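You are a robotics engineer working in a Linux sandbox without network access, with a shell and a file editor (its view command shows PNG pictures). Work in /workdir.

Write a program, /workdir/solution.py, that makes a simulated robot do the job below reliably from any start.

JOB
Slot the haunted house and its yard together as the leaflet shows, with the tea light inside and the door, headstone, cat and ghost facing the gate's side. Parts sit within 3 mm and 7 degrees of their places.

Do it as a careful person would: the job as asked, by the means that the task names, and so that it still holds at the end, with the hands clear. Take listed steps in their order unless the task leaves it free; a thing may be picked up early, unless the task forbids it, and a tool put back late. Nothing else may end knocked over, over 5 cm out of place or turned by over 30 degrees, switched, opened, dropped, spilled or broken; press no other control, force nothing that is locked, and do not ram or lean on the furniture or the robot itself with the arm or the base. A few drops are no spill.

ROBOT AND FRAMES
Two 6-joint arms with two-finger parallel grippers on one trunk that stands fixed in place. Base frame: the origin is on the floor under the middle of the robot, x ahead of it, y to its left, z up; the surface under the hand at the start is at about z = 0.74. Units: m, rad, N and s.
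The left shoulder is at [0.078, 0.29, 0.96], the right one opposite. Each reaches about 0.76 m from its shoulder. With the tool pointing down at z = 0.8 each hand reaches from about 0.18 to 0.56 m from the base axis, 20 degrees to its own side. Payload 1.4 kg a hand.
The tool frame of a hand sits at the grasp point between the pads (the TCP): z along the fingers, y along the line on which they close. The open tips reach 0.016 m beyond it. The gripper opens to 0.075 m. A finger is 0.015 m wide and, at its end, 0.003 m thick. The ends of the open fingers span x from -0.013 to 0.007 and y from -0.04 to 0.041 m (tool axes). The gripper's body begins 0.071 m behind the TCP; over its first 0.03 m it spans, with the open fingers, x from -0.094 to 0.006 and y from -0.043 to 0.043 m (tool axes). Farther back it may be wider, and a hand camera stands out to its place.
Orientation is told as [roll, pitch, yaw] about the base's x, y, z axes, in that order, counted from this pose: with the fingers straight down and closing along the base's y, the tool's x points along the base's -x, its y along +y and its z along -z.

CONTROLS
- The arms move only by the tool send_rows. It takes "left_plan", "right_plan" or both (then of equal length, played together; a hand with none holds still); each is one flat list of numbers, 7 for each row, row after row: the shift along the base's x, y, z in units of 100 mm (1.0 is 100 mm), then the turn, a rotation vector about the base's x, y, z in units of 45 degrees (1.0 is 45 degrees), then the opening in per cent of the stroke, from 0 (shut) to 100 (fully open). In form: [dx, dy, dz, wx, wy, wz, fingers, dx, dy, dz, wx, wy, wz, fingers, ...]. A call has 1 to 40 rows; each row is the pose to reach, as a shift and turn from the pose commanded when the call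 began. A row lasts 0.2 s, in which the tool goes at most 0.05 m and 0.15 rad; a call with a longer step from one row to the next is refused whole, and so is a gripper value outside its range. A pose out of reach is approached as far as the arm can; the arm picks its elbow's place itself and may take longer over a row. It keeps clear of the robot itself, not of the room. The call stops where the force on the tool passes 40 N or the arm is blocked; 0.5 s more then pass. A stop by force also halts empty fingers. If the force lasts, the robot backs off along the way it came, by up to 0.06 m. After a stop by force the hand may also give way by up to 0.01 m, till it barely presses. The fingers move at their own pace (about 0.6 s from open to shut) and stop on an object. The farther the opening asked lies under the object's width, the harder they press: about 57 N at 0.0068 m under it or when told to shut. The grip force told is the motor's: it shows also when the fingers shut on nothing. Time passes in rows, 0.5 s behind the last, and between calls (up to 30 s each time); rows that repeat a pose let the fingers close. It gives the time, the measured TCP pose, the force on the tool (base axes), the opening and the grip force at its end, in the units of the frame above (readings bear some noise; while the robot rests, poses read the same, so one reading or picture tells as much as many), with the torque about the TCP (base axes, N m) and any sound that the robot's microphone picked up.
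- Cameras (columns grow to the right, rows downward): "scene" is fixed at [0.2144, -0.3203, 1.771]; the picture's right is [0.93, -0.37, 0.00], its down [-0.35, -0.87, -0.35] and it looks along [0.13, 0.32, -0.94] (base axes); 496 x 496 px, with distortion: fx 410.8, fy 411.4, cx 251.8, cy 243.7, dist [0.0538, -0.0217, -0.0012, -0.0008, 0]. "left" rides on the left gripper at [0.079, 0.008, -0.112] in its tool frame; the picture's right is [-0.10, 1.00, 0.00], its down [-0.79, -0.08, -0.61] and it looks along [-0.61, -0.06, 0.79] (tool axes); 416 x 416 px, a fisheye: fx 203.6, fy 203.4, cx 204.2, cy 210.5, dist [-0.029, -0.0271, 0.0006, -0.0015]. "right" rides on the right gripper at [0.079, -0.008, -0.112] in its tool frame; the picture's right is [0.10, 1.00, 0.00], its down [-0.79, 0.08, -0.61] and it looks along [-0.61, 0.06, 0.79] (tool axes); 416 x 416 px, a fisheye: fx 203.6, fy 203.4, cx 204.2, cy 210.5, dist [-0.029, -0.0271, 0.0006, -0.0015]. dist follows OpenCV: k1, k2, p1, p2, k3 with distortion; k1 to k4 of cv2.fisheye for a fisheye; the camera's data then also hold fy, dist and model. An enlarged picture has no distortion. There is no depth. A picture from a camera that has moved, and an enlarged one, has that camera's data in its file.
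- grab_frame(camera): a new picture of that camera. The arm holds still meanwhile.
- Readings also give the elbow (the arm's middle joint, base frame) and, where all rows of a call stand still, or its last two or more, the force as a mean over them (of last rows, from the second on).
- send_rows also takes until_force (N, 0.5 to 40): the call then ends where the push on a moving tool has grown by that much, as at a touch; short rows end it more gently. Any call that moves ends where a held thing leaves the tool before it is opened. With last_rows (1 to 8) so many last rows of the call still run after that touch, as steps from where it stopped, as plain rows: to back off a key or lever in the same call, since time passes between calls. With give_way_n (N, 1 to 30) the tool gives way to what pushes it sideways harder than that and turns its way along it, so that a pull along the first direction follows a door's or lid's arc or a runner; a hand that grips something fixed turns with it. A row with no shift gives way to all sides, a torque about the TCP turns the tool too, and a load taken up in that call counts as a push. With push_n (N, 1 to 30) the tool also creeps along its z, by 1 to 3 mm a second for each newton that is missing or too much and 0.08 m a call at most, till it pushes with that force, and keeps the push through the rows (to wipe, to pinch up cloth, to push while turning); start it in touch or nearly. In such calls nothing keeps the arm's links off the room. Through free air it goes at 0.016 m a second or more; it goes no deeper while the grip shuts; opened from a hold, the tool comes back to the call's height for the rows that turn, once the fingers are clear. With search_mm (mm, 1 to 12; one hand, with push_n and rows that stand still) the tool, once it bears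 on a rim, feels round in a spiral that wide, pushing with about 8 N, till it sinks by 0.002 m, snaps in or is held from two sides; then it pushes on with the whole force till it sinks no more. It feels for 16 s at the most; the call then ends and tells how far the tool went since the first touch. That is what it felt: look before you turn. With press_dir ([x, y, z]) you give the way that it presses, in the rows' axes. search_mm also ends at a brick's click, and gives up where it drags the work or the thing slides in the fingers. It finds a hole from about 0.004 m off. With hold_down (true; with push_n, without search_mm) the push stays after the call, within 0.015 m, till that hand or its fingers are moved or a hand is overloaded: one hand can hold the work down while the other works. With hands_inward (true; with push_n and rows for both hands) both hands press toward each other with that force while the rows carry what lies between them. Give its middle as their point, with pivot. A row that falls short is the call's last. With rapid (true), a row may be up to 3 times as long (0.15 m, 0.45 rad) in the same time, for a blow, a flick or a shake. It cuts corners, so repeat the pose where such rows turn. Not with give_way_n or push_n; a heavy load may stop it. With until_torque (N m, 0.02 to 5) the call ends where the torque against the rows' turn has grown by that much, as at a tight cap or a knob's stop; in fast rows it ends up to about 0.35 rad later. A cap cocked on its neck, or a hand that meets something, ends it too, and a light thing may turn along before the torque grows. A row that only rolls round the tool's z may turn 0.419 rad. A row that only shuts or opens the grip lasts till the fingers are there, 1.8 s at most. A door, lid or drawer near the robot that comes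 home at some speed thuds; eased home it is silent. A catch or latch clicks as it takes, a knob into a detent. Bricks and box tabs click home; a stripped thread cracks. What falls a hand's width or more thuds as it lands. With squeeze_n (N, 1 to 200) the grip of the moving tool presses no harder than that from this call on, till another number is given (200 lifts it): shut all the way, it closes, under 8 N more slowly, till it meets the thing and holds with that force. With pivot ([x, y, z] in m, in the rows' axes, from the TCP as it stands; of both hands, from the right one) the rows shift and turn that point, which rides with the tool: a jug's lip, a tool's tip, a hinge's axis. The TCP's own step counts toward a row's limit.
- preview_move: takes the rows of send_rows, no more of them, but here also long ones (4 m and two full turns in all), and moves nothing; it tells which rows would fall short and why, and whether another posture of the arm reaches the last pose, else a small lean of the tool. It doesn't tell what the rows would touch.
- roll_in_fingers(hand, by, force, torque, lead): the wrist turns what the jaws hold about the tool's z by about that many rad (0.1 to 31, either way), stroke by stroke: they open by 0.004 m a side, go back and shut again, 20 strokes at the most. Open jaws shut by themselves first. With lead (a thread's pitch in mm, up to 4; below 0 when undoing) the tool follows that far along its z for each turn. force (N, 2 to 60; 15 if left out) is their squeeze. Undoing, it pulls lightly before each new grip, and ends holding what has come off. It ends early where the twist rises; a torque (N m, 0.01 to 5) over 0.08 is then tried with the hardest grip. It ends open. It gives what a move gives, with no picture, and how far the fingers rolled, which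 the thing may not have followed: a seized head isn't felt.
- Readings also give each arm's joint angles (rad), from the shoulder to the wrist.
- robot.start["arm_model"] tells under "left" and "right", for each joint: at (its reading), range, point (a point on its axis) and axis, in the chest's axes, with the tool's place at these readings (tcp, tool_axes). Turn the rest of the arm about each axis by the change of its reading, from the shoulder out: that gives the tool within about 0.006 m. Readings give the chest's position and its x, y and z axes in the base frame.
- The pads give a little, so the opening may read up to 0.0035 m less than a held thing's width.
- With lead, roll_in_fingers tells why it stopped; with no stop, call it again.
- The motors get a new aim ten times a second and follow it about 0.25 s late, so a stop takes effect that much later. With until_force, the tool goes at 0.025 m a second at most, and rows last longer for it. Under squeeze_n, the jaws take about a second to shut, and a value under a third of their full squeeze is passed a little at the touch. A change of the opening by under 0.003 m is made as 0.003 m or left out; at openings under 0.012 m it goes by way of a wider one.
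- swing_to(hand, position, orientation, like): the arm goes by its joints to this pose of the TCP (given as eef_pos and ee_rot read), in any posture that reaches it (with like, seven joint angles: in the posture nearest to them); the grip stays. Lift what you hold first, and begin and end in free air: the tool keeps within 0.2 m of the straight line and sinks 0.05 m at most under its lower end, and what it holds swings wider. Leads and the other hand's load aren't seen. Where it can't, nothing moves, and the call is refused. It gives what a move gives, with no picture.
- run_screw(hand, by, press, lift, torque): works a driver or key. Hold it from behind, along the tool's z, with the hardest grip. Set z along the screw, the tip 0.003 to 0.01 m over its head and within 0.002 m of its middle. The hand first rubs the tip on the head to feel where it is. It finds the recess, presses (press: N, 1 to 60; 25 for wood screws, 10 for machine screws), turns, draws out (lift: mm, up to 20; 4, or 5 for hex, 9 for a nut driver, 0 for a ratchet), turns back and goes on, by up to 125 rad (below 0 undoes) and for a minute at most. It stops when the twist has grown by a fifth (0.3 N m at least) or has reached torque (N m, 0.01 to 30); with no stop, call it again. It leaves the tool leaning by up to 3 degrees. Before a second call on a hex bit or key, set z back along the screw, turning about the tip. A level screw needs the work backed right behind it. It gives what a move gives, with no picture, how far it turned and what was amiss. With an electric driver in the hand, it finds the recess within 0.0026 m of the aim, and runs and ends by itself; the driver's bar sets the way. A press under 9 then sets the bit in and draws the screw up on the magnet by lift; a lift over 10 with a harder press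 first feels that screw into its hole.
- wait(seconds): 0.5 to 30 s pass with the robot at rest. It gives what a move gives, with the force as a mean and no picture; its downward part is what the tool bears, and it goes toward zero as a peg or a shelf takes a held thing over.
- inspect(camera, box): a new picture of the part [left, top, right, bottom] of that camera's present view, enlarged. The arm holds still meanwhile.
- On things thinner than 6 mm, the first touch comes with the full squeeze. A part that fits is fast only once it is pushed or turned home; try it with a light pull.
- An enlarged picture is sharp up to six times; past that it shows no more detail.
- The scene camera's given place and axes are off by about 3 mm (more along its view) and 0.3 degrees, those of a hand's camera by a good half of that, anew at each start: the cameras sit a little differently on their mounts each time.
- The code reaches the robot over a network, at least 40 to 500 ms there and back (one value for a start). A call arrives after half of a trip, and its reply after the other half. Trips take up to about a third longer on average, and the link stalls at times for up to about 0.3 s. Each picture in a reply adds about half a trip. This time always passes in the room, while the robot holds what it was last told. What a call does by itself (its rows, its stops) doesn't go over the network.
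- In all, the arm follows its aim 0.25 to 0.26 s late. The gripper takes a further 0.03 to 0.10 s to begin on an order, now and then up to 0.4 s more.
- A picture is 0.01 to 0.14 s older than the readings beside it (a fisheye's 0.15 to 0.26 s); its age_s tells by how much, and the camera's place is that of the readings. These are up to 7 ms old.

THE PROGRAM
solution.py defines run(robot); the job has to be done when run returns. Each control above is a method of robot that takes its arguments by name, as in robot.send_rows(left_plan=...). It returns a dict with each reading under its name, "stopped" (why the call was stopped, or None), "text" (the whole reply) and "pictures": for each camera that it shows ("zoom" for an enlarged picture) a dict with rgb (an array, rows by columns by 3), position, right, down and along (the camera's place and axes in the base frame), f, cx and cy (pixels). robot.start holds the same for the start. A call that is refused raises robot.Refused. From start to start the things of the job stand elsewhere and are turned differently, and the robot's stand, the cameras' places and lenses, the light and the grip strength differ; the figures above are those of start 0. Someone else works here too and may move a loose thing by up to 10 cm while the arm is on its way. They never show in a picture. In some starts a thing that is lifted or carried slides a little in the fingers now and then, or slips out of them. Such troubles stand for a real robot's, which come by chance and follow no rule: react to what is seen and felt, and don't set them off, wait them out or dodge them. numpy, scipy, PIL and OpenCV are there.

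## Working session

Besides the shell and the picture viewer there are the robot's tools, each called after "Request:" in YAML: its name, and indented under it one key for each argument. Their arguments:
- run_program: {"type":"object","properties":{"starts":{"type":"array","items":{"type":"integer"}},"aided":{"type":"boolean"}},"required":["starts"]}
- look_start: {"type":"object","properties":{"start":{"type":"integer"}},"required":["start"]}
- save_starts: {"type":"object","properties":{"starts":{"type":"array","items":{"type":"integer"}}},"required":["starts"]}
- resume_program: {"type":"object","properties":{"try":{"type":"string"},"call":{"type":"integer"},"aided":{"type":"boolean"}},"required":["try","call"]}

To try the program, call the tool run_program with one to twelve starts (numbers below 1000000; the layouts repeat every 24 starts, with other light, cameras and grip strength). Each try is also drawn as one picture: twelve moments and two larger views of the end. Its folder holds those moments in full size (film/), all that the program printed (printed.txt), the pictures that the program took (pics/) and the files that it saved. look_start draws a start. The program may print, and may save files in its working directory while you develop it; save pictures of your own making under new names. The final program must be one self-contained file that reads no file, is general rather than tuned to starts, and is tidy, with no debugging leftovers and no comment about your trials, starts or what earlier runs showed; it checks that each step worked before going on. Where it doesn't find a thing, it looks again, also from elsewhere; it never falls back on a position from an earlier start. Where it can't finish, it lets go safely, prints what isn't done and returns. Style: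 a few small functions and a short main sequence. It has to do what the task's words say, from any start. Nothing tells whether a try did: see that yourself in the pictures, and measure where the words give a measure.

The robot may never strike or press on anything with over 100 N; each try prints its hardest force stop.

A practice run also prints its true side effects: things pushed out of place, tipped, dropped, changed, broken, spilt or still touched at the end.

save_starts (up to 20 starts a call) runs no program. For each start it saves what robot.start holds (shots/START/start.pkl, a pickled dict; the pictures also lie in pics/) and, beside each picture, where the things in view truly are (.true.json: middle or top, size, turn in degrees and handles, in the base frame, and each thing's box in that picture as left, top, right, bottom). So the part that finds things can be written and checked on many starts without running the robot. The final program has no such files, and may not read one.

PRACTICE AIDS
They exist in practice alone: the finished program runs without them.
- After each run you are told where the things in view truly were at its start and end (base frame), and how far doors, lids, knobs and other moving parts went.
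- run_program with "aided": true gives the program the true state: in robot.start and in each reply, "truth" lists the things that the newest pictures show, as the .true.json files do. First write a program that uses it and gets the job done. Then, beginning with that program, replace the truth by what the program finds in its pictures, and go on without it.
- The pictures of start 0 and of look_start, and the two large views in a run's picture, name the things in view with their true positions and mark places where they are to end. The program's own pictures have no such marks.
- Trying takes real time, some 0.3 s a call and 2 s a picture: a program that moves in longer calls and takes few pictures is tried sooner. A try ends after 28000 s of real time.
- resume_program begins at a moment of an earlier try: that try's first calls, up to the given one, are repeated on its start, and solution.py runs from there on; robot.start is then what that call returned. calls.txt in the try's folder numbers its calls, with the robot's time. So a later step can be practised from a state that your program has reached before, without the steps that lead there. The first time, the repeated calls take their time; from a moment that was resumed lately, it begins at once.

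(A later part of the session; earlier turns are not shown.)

View /workdir/dev/sc0.png

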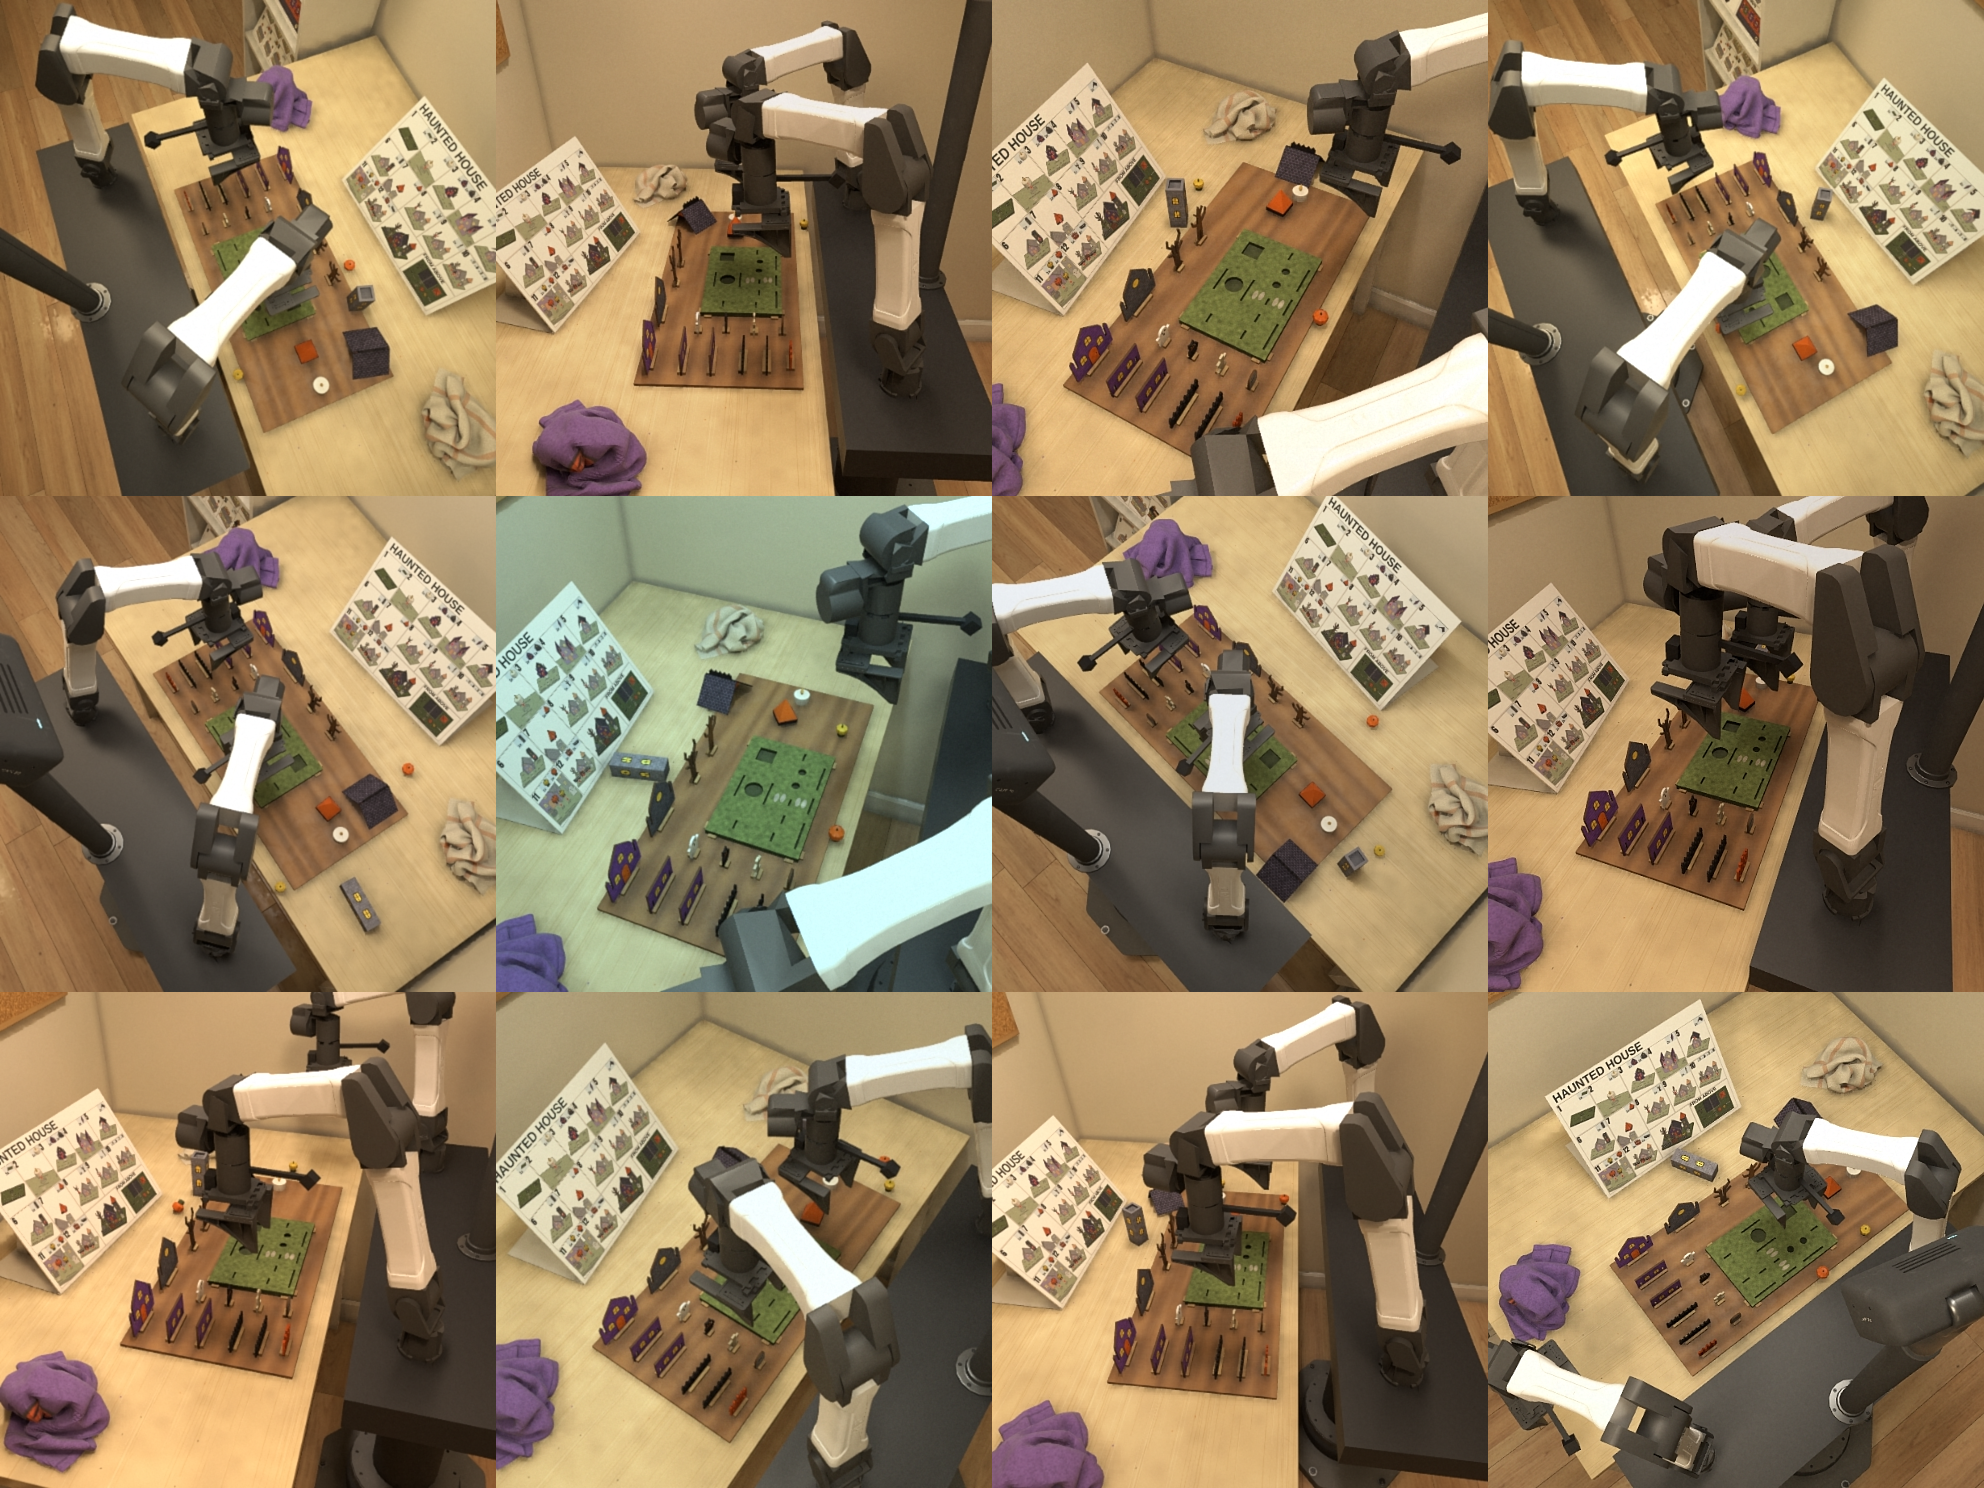

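View /workdir/dev/sc12.png

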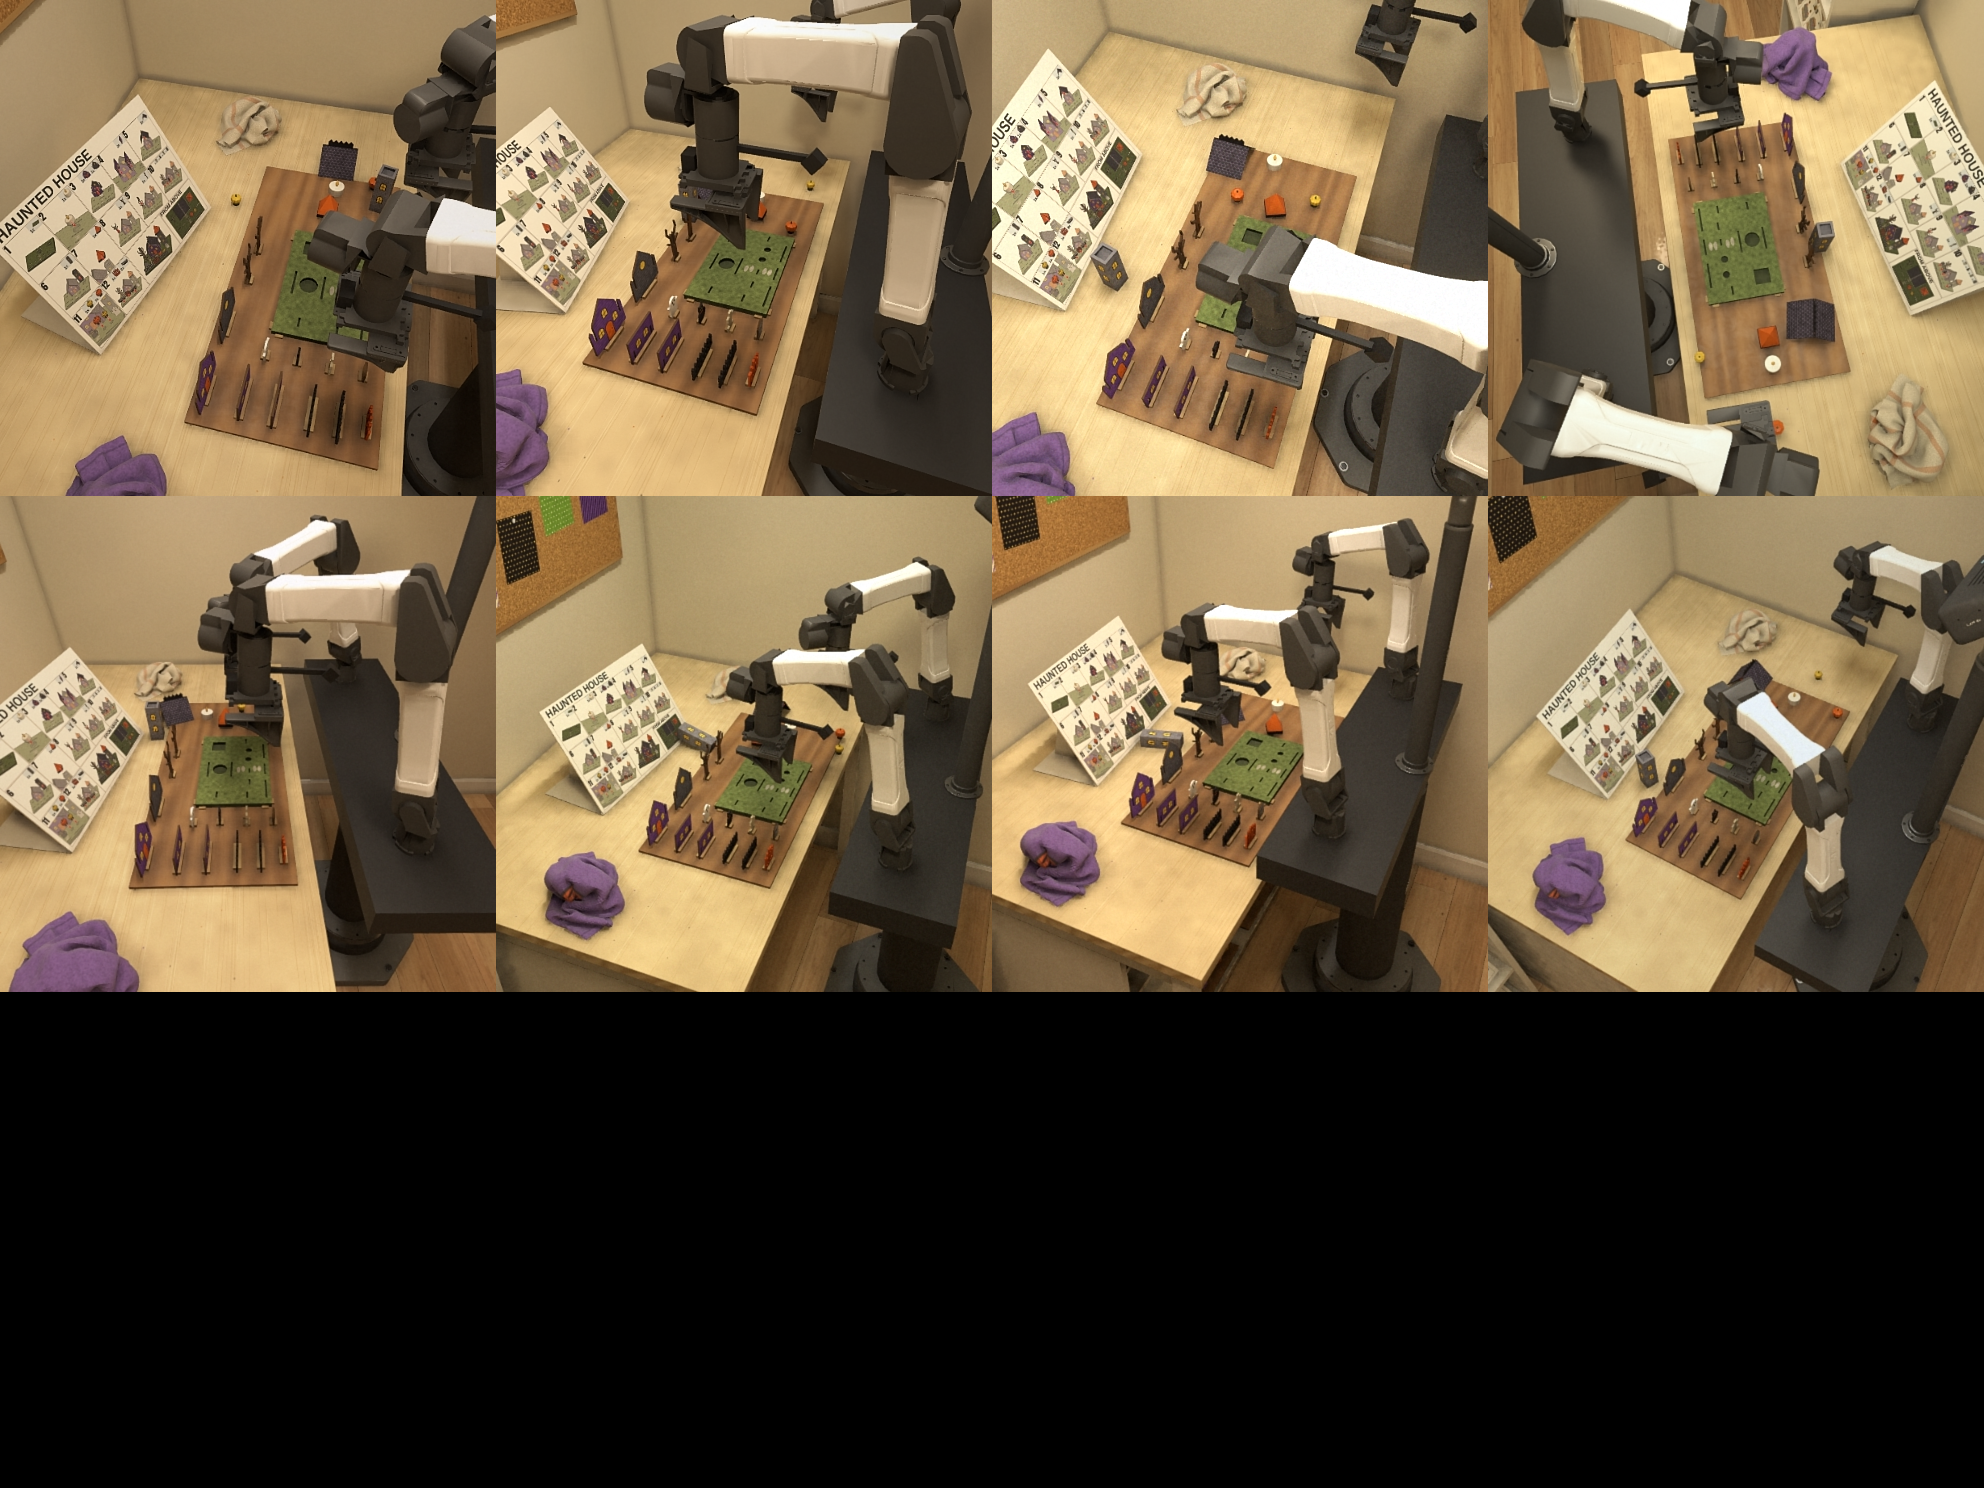

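```bash
cd /workdir; cat > solution.py <<'E'
import numpy as np, pickle
def run(robot):
    print(robot.start.get('truth'))
    out=[]
    for b in [[50,0,280,230],[55,85,145,175],[105,60,195,150],[160,20,250,110],[80,130,170,220],[130,100,220,190],[170,70,260,160],[210,195,355,340],[120,240,280,400],[170,160,290,280]]:
        r=robot.inspect(camera='scene',box=b)
        out.append(r)
    print(r['text']); print({k:v for k,v in r['pictures']['zoom'].items() if k!='rgb'}, r['pictures']['zoom']['rgb'].shape, r['pictures'].keys())
    print(r.get('truth'))
    r=robot.send_rows(left_plan=[0,0,0.1,0,0,0,100])
    print(r['text']); print(r['pictures'].keys()); print(r.keys())
    print([a for a in dir(robot) if not a.startswith('_')])
E
```

```text
(no output)
```

Request:
run_program:
  starts: [11]
  aided: true

```text
start 11: the program ran to its end; ended at 3 s after 11 calls; force stops 0; side effects: none; picture: runs/003_start11/film.png
truly, at the start (base frame, m): door wall middle [0.518, 0.153, 0.802], turned -90.0 degrees; stone gable wall middle [0.518, 0.015, 0.802], turned -90.0 degrees; window wall middle [0.45, 0.153, 0.777], turned -90.0 degrees; window wall middle [0.392, 0.153, 0.777], turned -90.0 degrees; gabled roof middle [0.564, -0.389, 0.782], turned -101.0 degrees; square tower middle [0.624, -0.099, 0.758], turned 118.0 degrees; tower spire middle [0.37, -0.32, 0.779], turned -90.0 degrees; battery tea light middle [0.37, -0.4, 0.767], turned -90.0 degrees; tree trunk middle [0.502, -0.095, 0.798], turned -90.0 degrees; tree top middle [0.5, -0.18, 0.8], turned -90.0 degrees; picket fence middle [0.33, 0.153, 0.768], turned -90.0 degrees; picket fence middle [0.282, 0.153, 0.768], turned -90.0 degrees; yard gate middle [0.235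, 0.153, 0.775], turned -90.0 degrees; round headstone middle [0.25, 0.063, 0.77], turned -90.0 degrees; grave cross middle [0.31, 0.063, 0.773], turned -90.0 degrees; little ghost middle [0.43, 0.063, 0.773], turned -90.0 degrees
truly, at the end (base frame, m): door wall middle [0.518, 0.153, 0.802], turned -90.0 degrees; stone gable wall middle [0.518, 0.015, 0.802], turned -90.0 degrees; window wall middle [0.45, 0.153, 0.777], turned -90.0 degrees; window wall middle [0.392, 0.153, 0.777], turned -90.0 degrees; gabled roof middle [0.564, -0.389, 0.782], turned -101.0 degrees; square tower middle [0.624, -0.099, 0.758], turned 118.0 degrees; tower spire middle [0.37, -0.32, 0.779], turned -90.0 degrees; battery tea light middle [0.37, -0.4, 0.767], turned -90.0 degrees; tree trunk middle [0.502, -0.095, 0.798], turned -90.0 degrees; tree top middle [0.5, -0.18, 0.8], turned -90.0 degrees; picket fence middle [0.33, 0.153, 0.768], turned -90.0 degrees; picket fence middle [0.282, 0.153, 0.768], turned -90.0 degrees; yard gate middle [0.235, 0.153, 0.775], turned -90.0 degrees; round headstone middle [0.25, 0.063, 0.77], turned -90.0 degrees; grave cross middle [0.31, 0.063, 0.773], turned -90.0 degrees; little ghost middle [0.43, 0.063, 0.773], turned -90.0 degrees
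e': 'battery tea light', 'centre': [0.37, -0.4, 0.767], 'size': [0.036, 0.036, 0.038], 'yaw': -90.0, 'tilt': 0, 'foot_top_z': [0.748, 0.786]}, {'name': 'tree trunk', 'centre': [0.502, -0.095, 0.798], 'size': [0.05, 0.004, 0.101], 'yaw': -90.0, 'tilt': 3, 'foot_top_z': [0.748, 0.849]}, {'name': 'tree top', 'centre': [0.5, -0.18, 0.8], 'size': [0.055, 0.004, 0.104], 'yaw': -90.0, 'tilt': 0, 'foot_top_z': [0.748, 0.852]}, {'name': 'picket fence', 'centre': [0.33, 0.153, 0.768], 'size': [0.084, 0.004, 0.04], 'yaw': -90.0, 'tilt': 0, 'foot_top_z': [0.748, 0.788]}, {'name': 'picket fence', 'centre': [0.282, 0.153, 0.768], 'size': [0.084, 0.004, 0.04], 'yaw': -90.0, 'tilt': 0, 'foot_top_z': [0.748, 0.788]}, {'name': 'yard gate', 'centre': [0.235, 0.153, 0.775], 'size': [0.048, 0.004, 0.054], 'yaw': -90.0, 'tilt': 0, 'foot_top_z': [0.748, 0.802]}, {'name': 'round headstone', 'centre': [0.25, 0.063, 0.77], 'size': [0.028, 0.004, 0.045], 'yaw': -90.0, 'tilt': 0, 'foot_top_z': [0.748, 0.793]}, {'name': 'grave cross', 'centre': [0.31, 0.063, 0.773], 'size': [0.028, 0.004, 0.051], 'yaw': -90.0, 'tilt': 0, 'foot_top_z': [0.748, 0.799]}, {'name': 'little ghost', 'centre': [0.43, 0.063, 0.773], 'size': [0.038, 0.004, 0.049], 'yaw': -90.0, 'tilt': 0, 'foot_top_z': [0.748, 0.797]}]
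clock: 2.8
left_eef_pos: [0.2736, 0.4436, 0.9713]
left_ee_rot: [0.017, 0.014, 0.007]
left_force: [-1.7, -1.2, -1.5]
left_moment: [0.03, -0.03, 0.01]
left_grip_width: 0.075
left_grasp_force: 0.1
left_joint angles: [-0.497, 0.091, 0.0, 1.766, 1.288, 1.592, -0.49]
left_elbow: [0.0989, 0.3208, 1.223]
right_eef_pos: [0.3021, -0.142, 0.9654]
right_ee_rot: [0.016, -0.004, 0.002]
right_force: [0.2, 0.4, 0.3]
right_moment: [-0.01, 0.01, -0.05]
right_grip_width: 0.075
right_grasp_force: 0.1
right_joint angles: [0.499, 0.199, 0.0, 1.662, 1.269, 1.559, 0.497]
right_elbow: [0.124, -0.265, 1.2188]
left joints allow a turn about the tool's z of: [1.571, -2.618]
chest position: [-0.0001, 0.0001, 0.9599]
chest axes: [[1.0, 0.0, 0.0], [0.0, 1.0, 0.0], [0.0, 0.0, 1.0]]
dict_keys([])
dict_keys(['stopped', 'text', 'clock', 'left_eef_pos', 'left_ee_rot', 'left_force', 'left_moment', 'left_grip_width', 'left_grasp_force', 'left_joint angles', 'left_elbow', 'right_eef_pos', 'right_ee_rot', 'right_force', 'right_moment', 'right_grip_width', 'right_grasp_force', 'right_joint angles', 'right_elbow', "left joints allow a turn about the tool's z of", 'chest position', 'chest axes', 'truth', 'pictures'])
['Refused', 'start']
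```

```bash
cd /workdir; ls -R runs/003_start11; head -c 3000 runs/003_start11/printed.txt | tail -c 1000; cat runs/003_start11/calls.txt; cat runs/003_start11/pics/001*.json; grep -a "position" runs/003_start11/printed.txt | tail -3 | cut -c1-600
```

```text
runs/003_start11:
calls.txt
film
film.png
pics
printed.txt
solution.py

runs/003_start11/film:
00_0s.png
01_0s.png
02_0s.png
03_0s.png
04_0s.png
05_0s.png
06_3s.png
07_3s.png
08_3s.png
09_3s.png
10_3s.png
11_3s.png

runs/003_start11/pics:
000_left.json
000_left.png
000_right.json
000_right.png
000_scene.json
000_scene.png
001_zoom.json
001_zoom.png
002_zoom.json
002_zoom.png
003_zoom.json
003_zoom.png
004_zoom.json
004_zoom.png
005_zoom.json
005_zoom.png
006_zoom.json
006_zoom.png
007_zoom.json
007_zoom.png
008_zoom.json
008_zoom.png
009_zoom.json
009_zoom.png
010_zoom.json
010_zoom.png
48, 0.793]}, {'name': 'grave cross', 'centre': [0.31, 0.063, 0.773], 'size': [0.028, 0.004, 0.051], 'yaw': -90.0, 'tilt': 0, 'foot_top_z': [0.748, 0.799]}, {'name': 'little ghost', 'centre': [0.43, 0.063, 0.773], 'size': [0.038, 0.004, 0.049], 'yaw': -90.0, 'tilt': 0, 'foot_top_z': [0.748, 0.797]}]
4.14 times; it has an f, cx and cy of its own
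{'position': array([-0.0527,  0.2835,  2.1841]), 'right': array([-0.6154, -0.7882,  0.    ]), 'down': array([-0.7307,  0.5705, -0.375 ]), 'along': array([ 0.2956, -0.2308, -0.927 ]), 'f': 2679.7, 'cx': 337.9, 'cy': 345.5, 'age_s': 0.091} (496, 496, 3) dict_keys(['zoom'])
[{'name': 'door wall', 'centre': [0.518, 0.153, 0.802], 'size': [0.096, 0.004, 0.109], 'yaw': -90.0, 'tilt': 3, 'foot_top_z': [0.748, 0.857]}, {'name': 'stone gable wall', 'centre': [0.518, 0.015, 0.802], 'size': [0.096, 0.004, 0.109], 'yaw': -90.0, 'tilt': 3, 'foot_top_z': [0.748, 0.857]}, {'name': 'window wall', 'centre': [0.45, 0.153, 0.777], 'size': [0.08, 0.004, 0.058], 'yaw1 0.1 s inspect
2 0.3 s inspect
3 0.5 s inspect
4 0.7 s inspect
5 0.9 s inspect
6 1.1 s inspect
7 1.3 s inspect
8 1.5 s inspect
9 1.7 s inspect
10 1.9 s inspect
11 2.8 s send_rows
{"position": [-0.0527, 0.2835, 2.1841], "right": [-0.6154, -0.7882, 0.0], "down": [-0.7307, 0.5705, -0.375], "along": [0.2956, -0.2308, -0.927], "f": 1403.9, "cx": 434.7, "cy": 524.0, "age_s": 0.115}{'position': array([-0.0527,  0.2835,  2.1841]), 'right': array([-0.6154, -0.7882,  0.    ]), 'down': array([-0.7307,  0.5705, -0.375 ]), 'along': array([ 0.2956, -0.2308, -0.927 ]), 'f': 2679.7, 'cx': 337.9, 'cy': 345.5, 'age_s': 0.091} (496, 496, 3) dict_keys(['zoom'])
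chest position: [-0.0001, 0.0001, 0.9599]
dict_keys(['stopped', 'text', 'clock', 'left_eef_pos', 'left_ee_rot', 'left_force', 'left_moment', 'left_grip_width', 'left_grasp_force', 'left_joint angles', 'left_elbow', 'right_eef_pos', 'right_ee_rot', 'right_force', 'right_moment', 'right_grip_width', 'right_grasp_force', 'right_joint angles', 'right_elbow', "left joints allow a turn about the tool's z of", 'chest position', 'chest axes', 'truth', 'pictures'])
```

View /workdir/runs/003_start11/film.png

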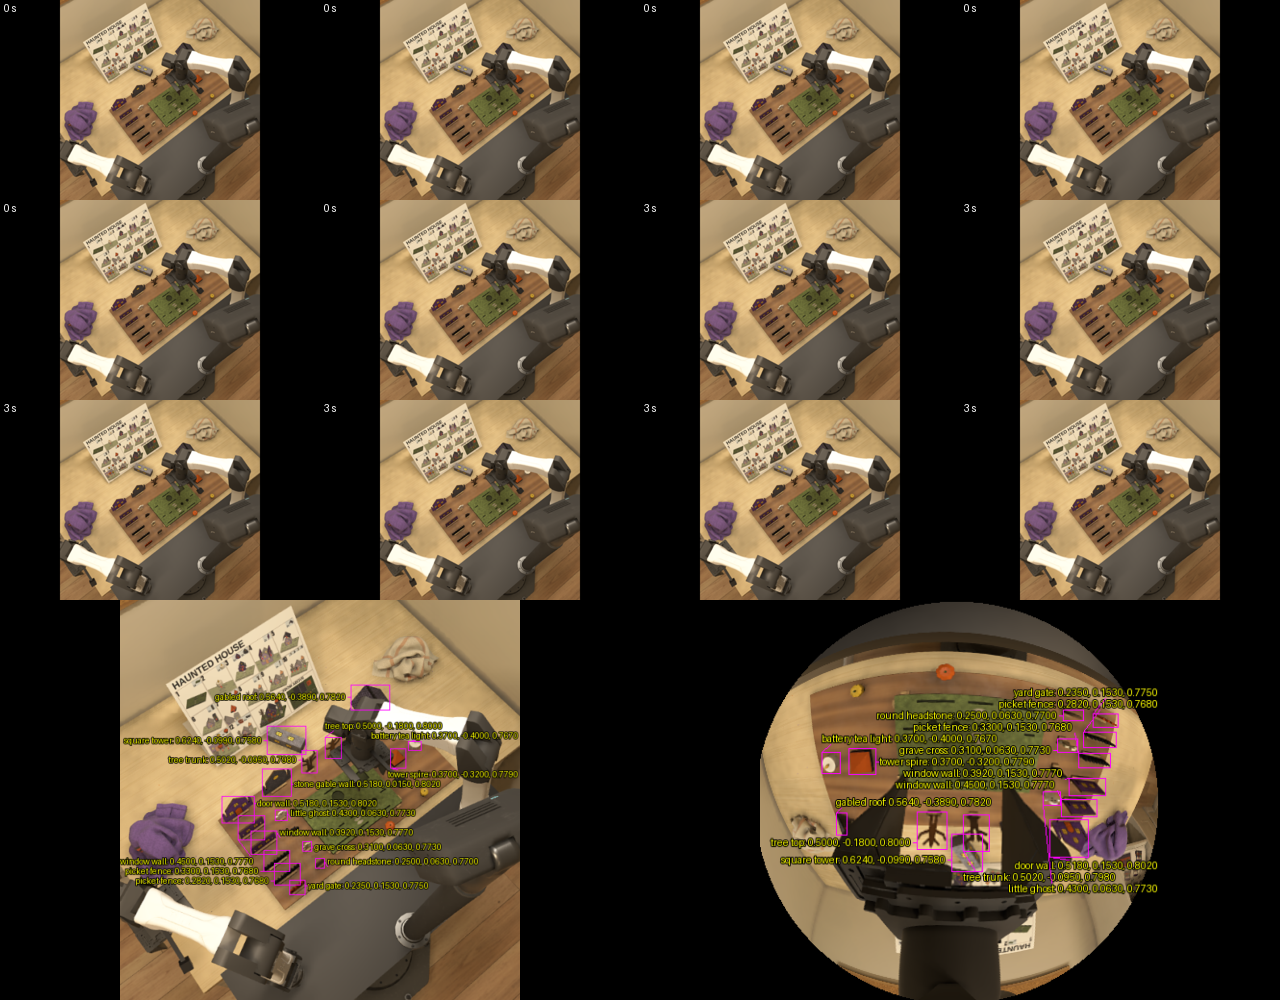

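```bash
cd /workdir; cat > dev/mont.py <<'E'
import sys, numpy as np
from PIL import Image
out=sys.argv[1]; cols=int(sys.argv[2]); sc=float(sys.argv[3]); fs=sys.argv[4:]
ims=[Image.open(f).convert('RGB') for f in fs]
w=int(max(i.width for i in ims)*sc); h=int(max(i.height for i in ims)*sc)
rows=(len(ims)+cols-1)//cols
M=Image.new('RGB',(w*cols,h*rows))
for k,i in enumerate(ims):
    M.paste(i.resize((int(i.width*sc),int(i.height*sc)),Image.LANCZOS),((k%cols)*w,(k//cols)*h))
M.save(out)
E
python3 dev/mont.py dev/a.png 3 1.3 runs/003_start11/pics/00[2-7]_zoom.png;  python3 dev/mont.py dev/b.png 2 1.5 runs/003_start11/pics/00[189]_zoom.png runs/003_start11/pics/010_zoom.png
```

```text
(no output)
```

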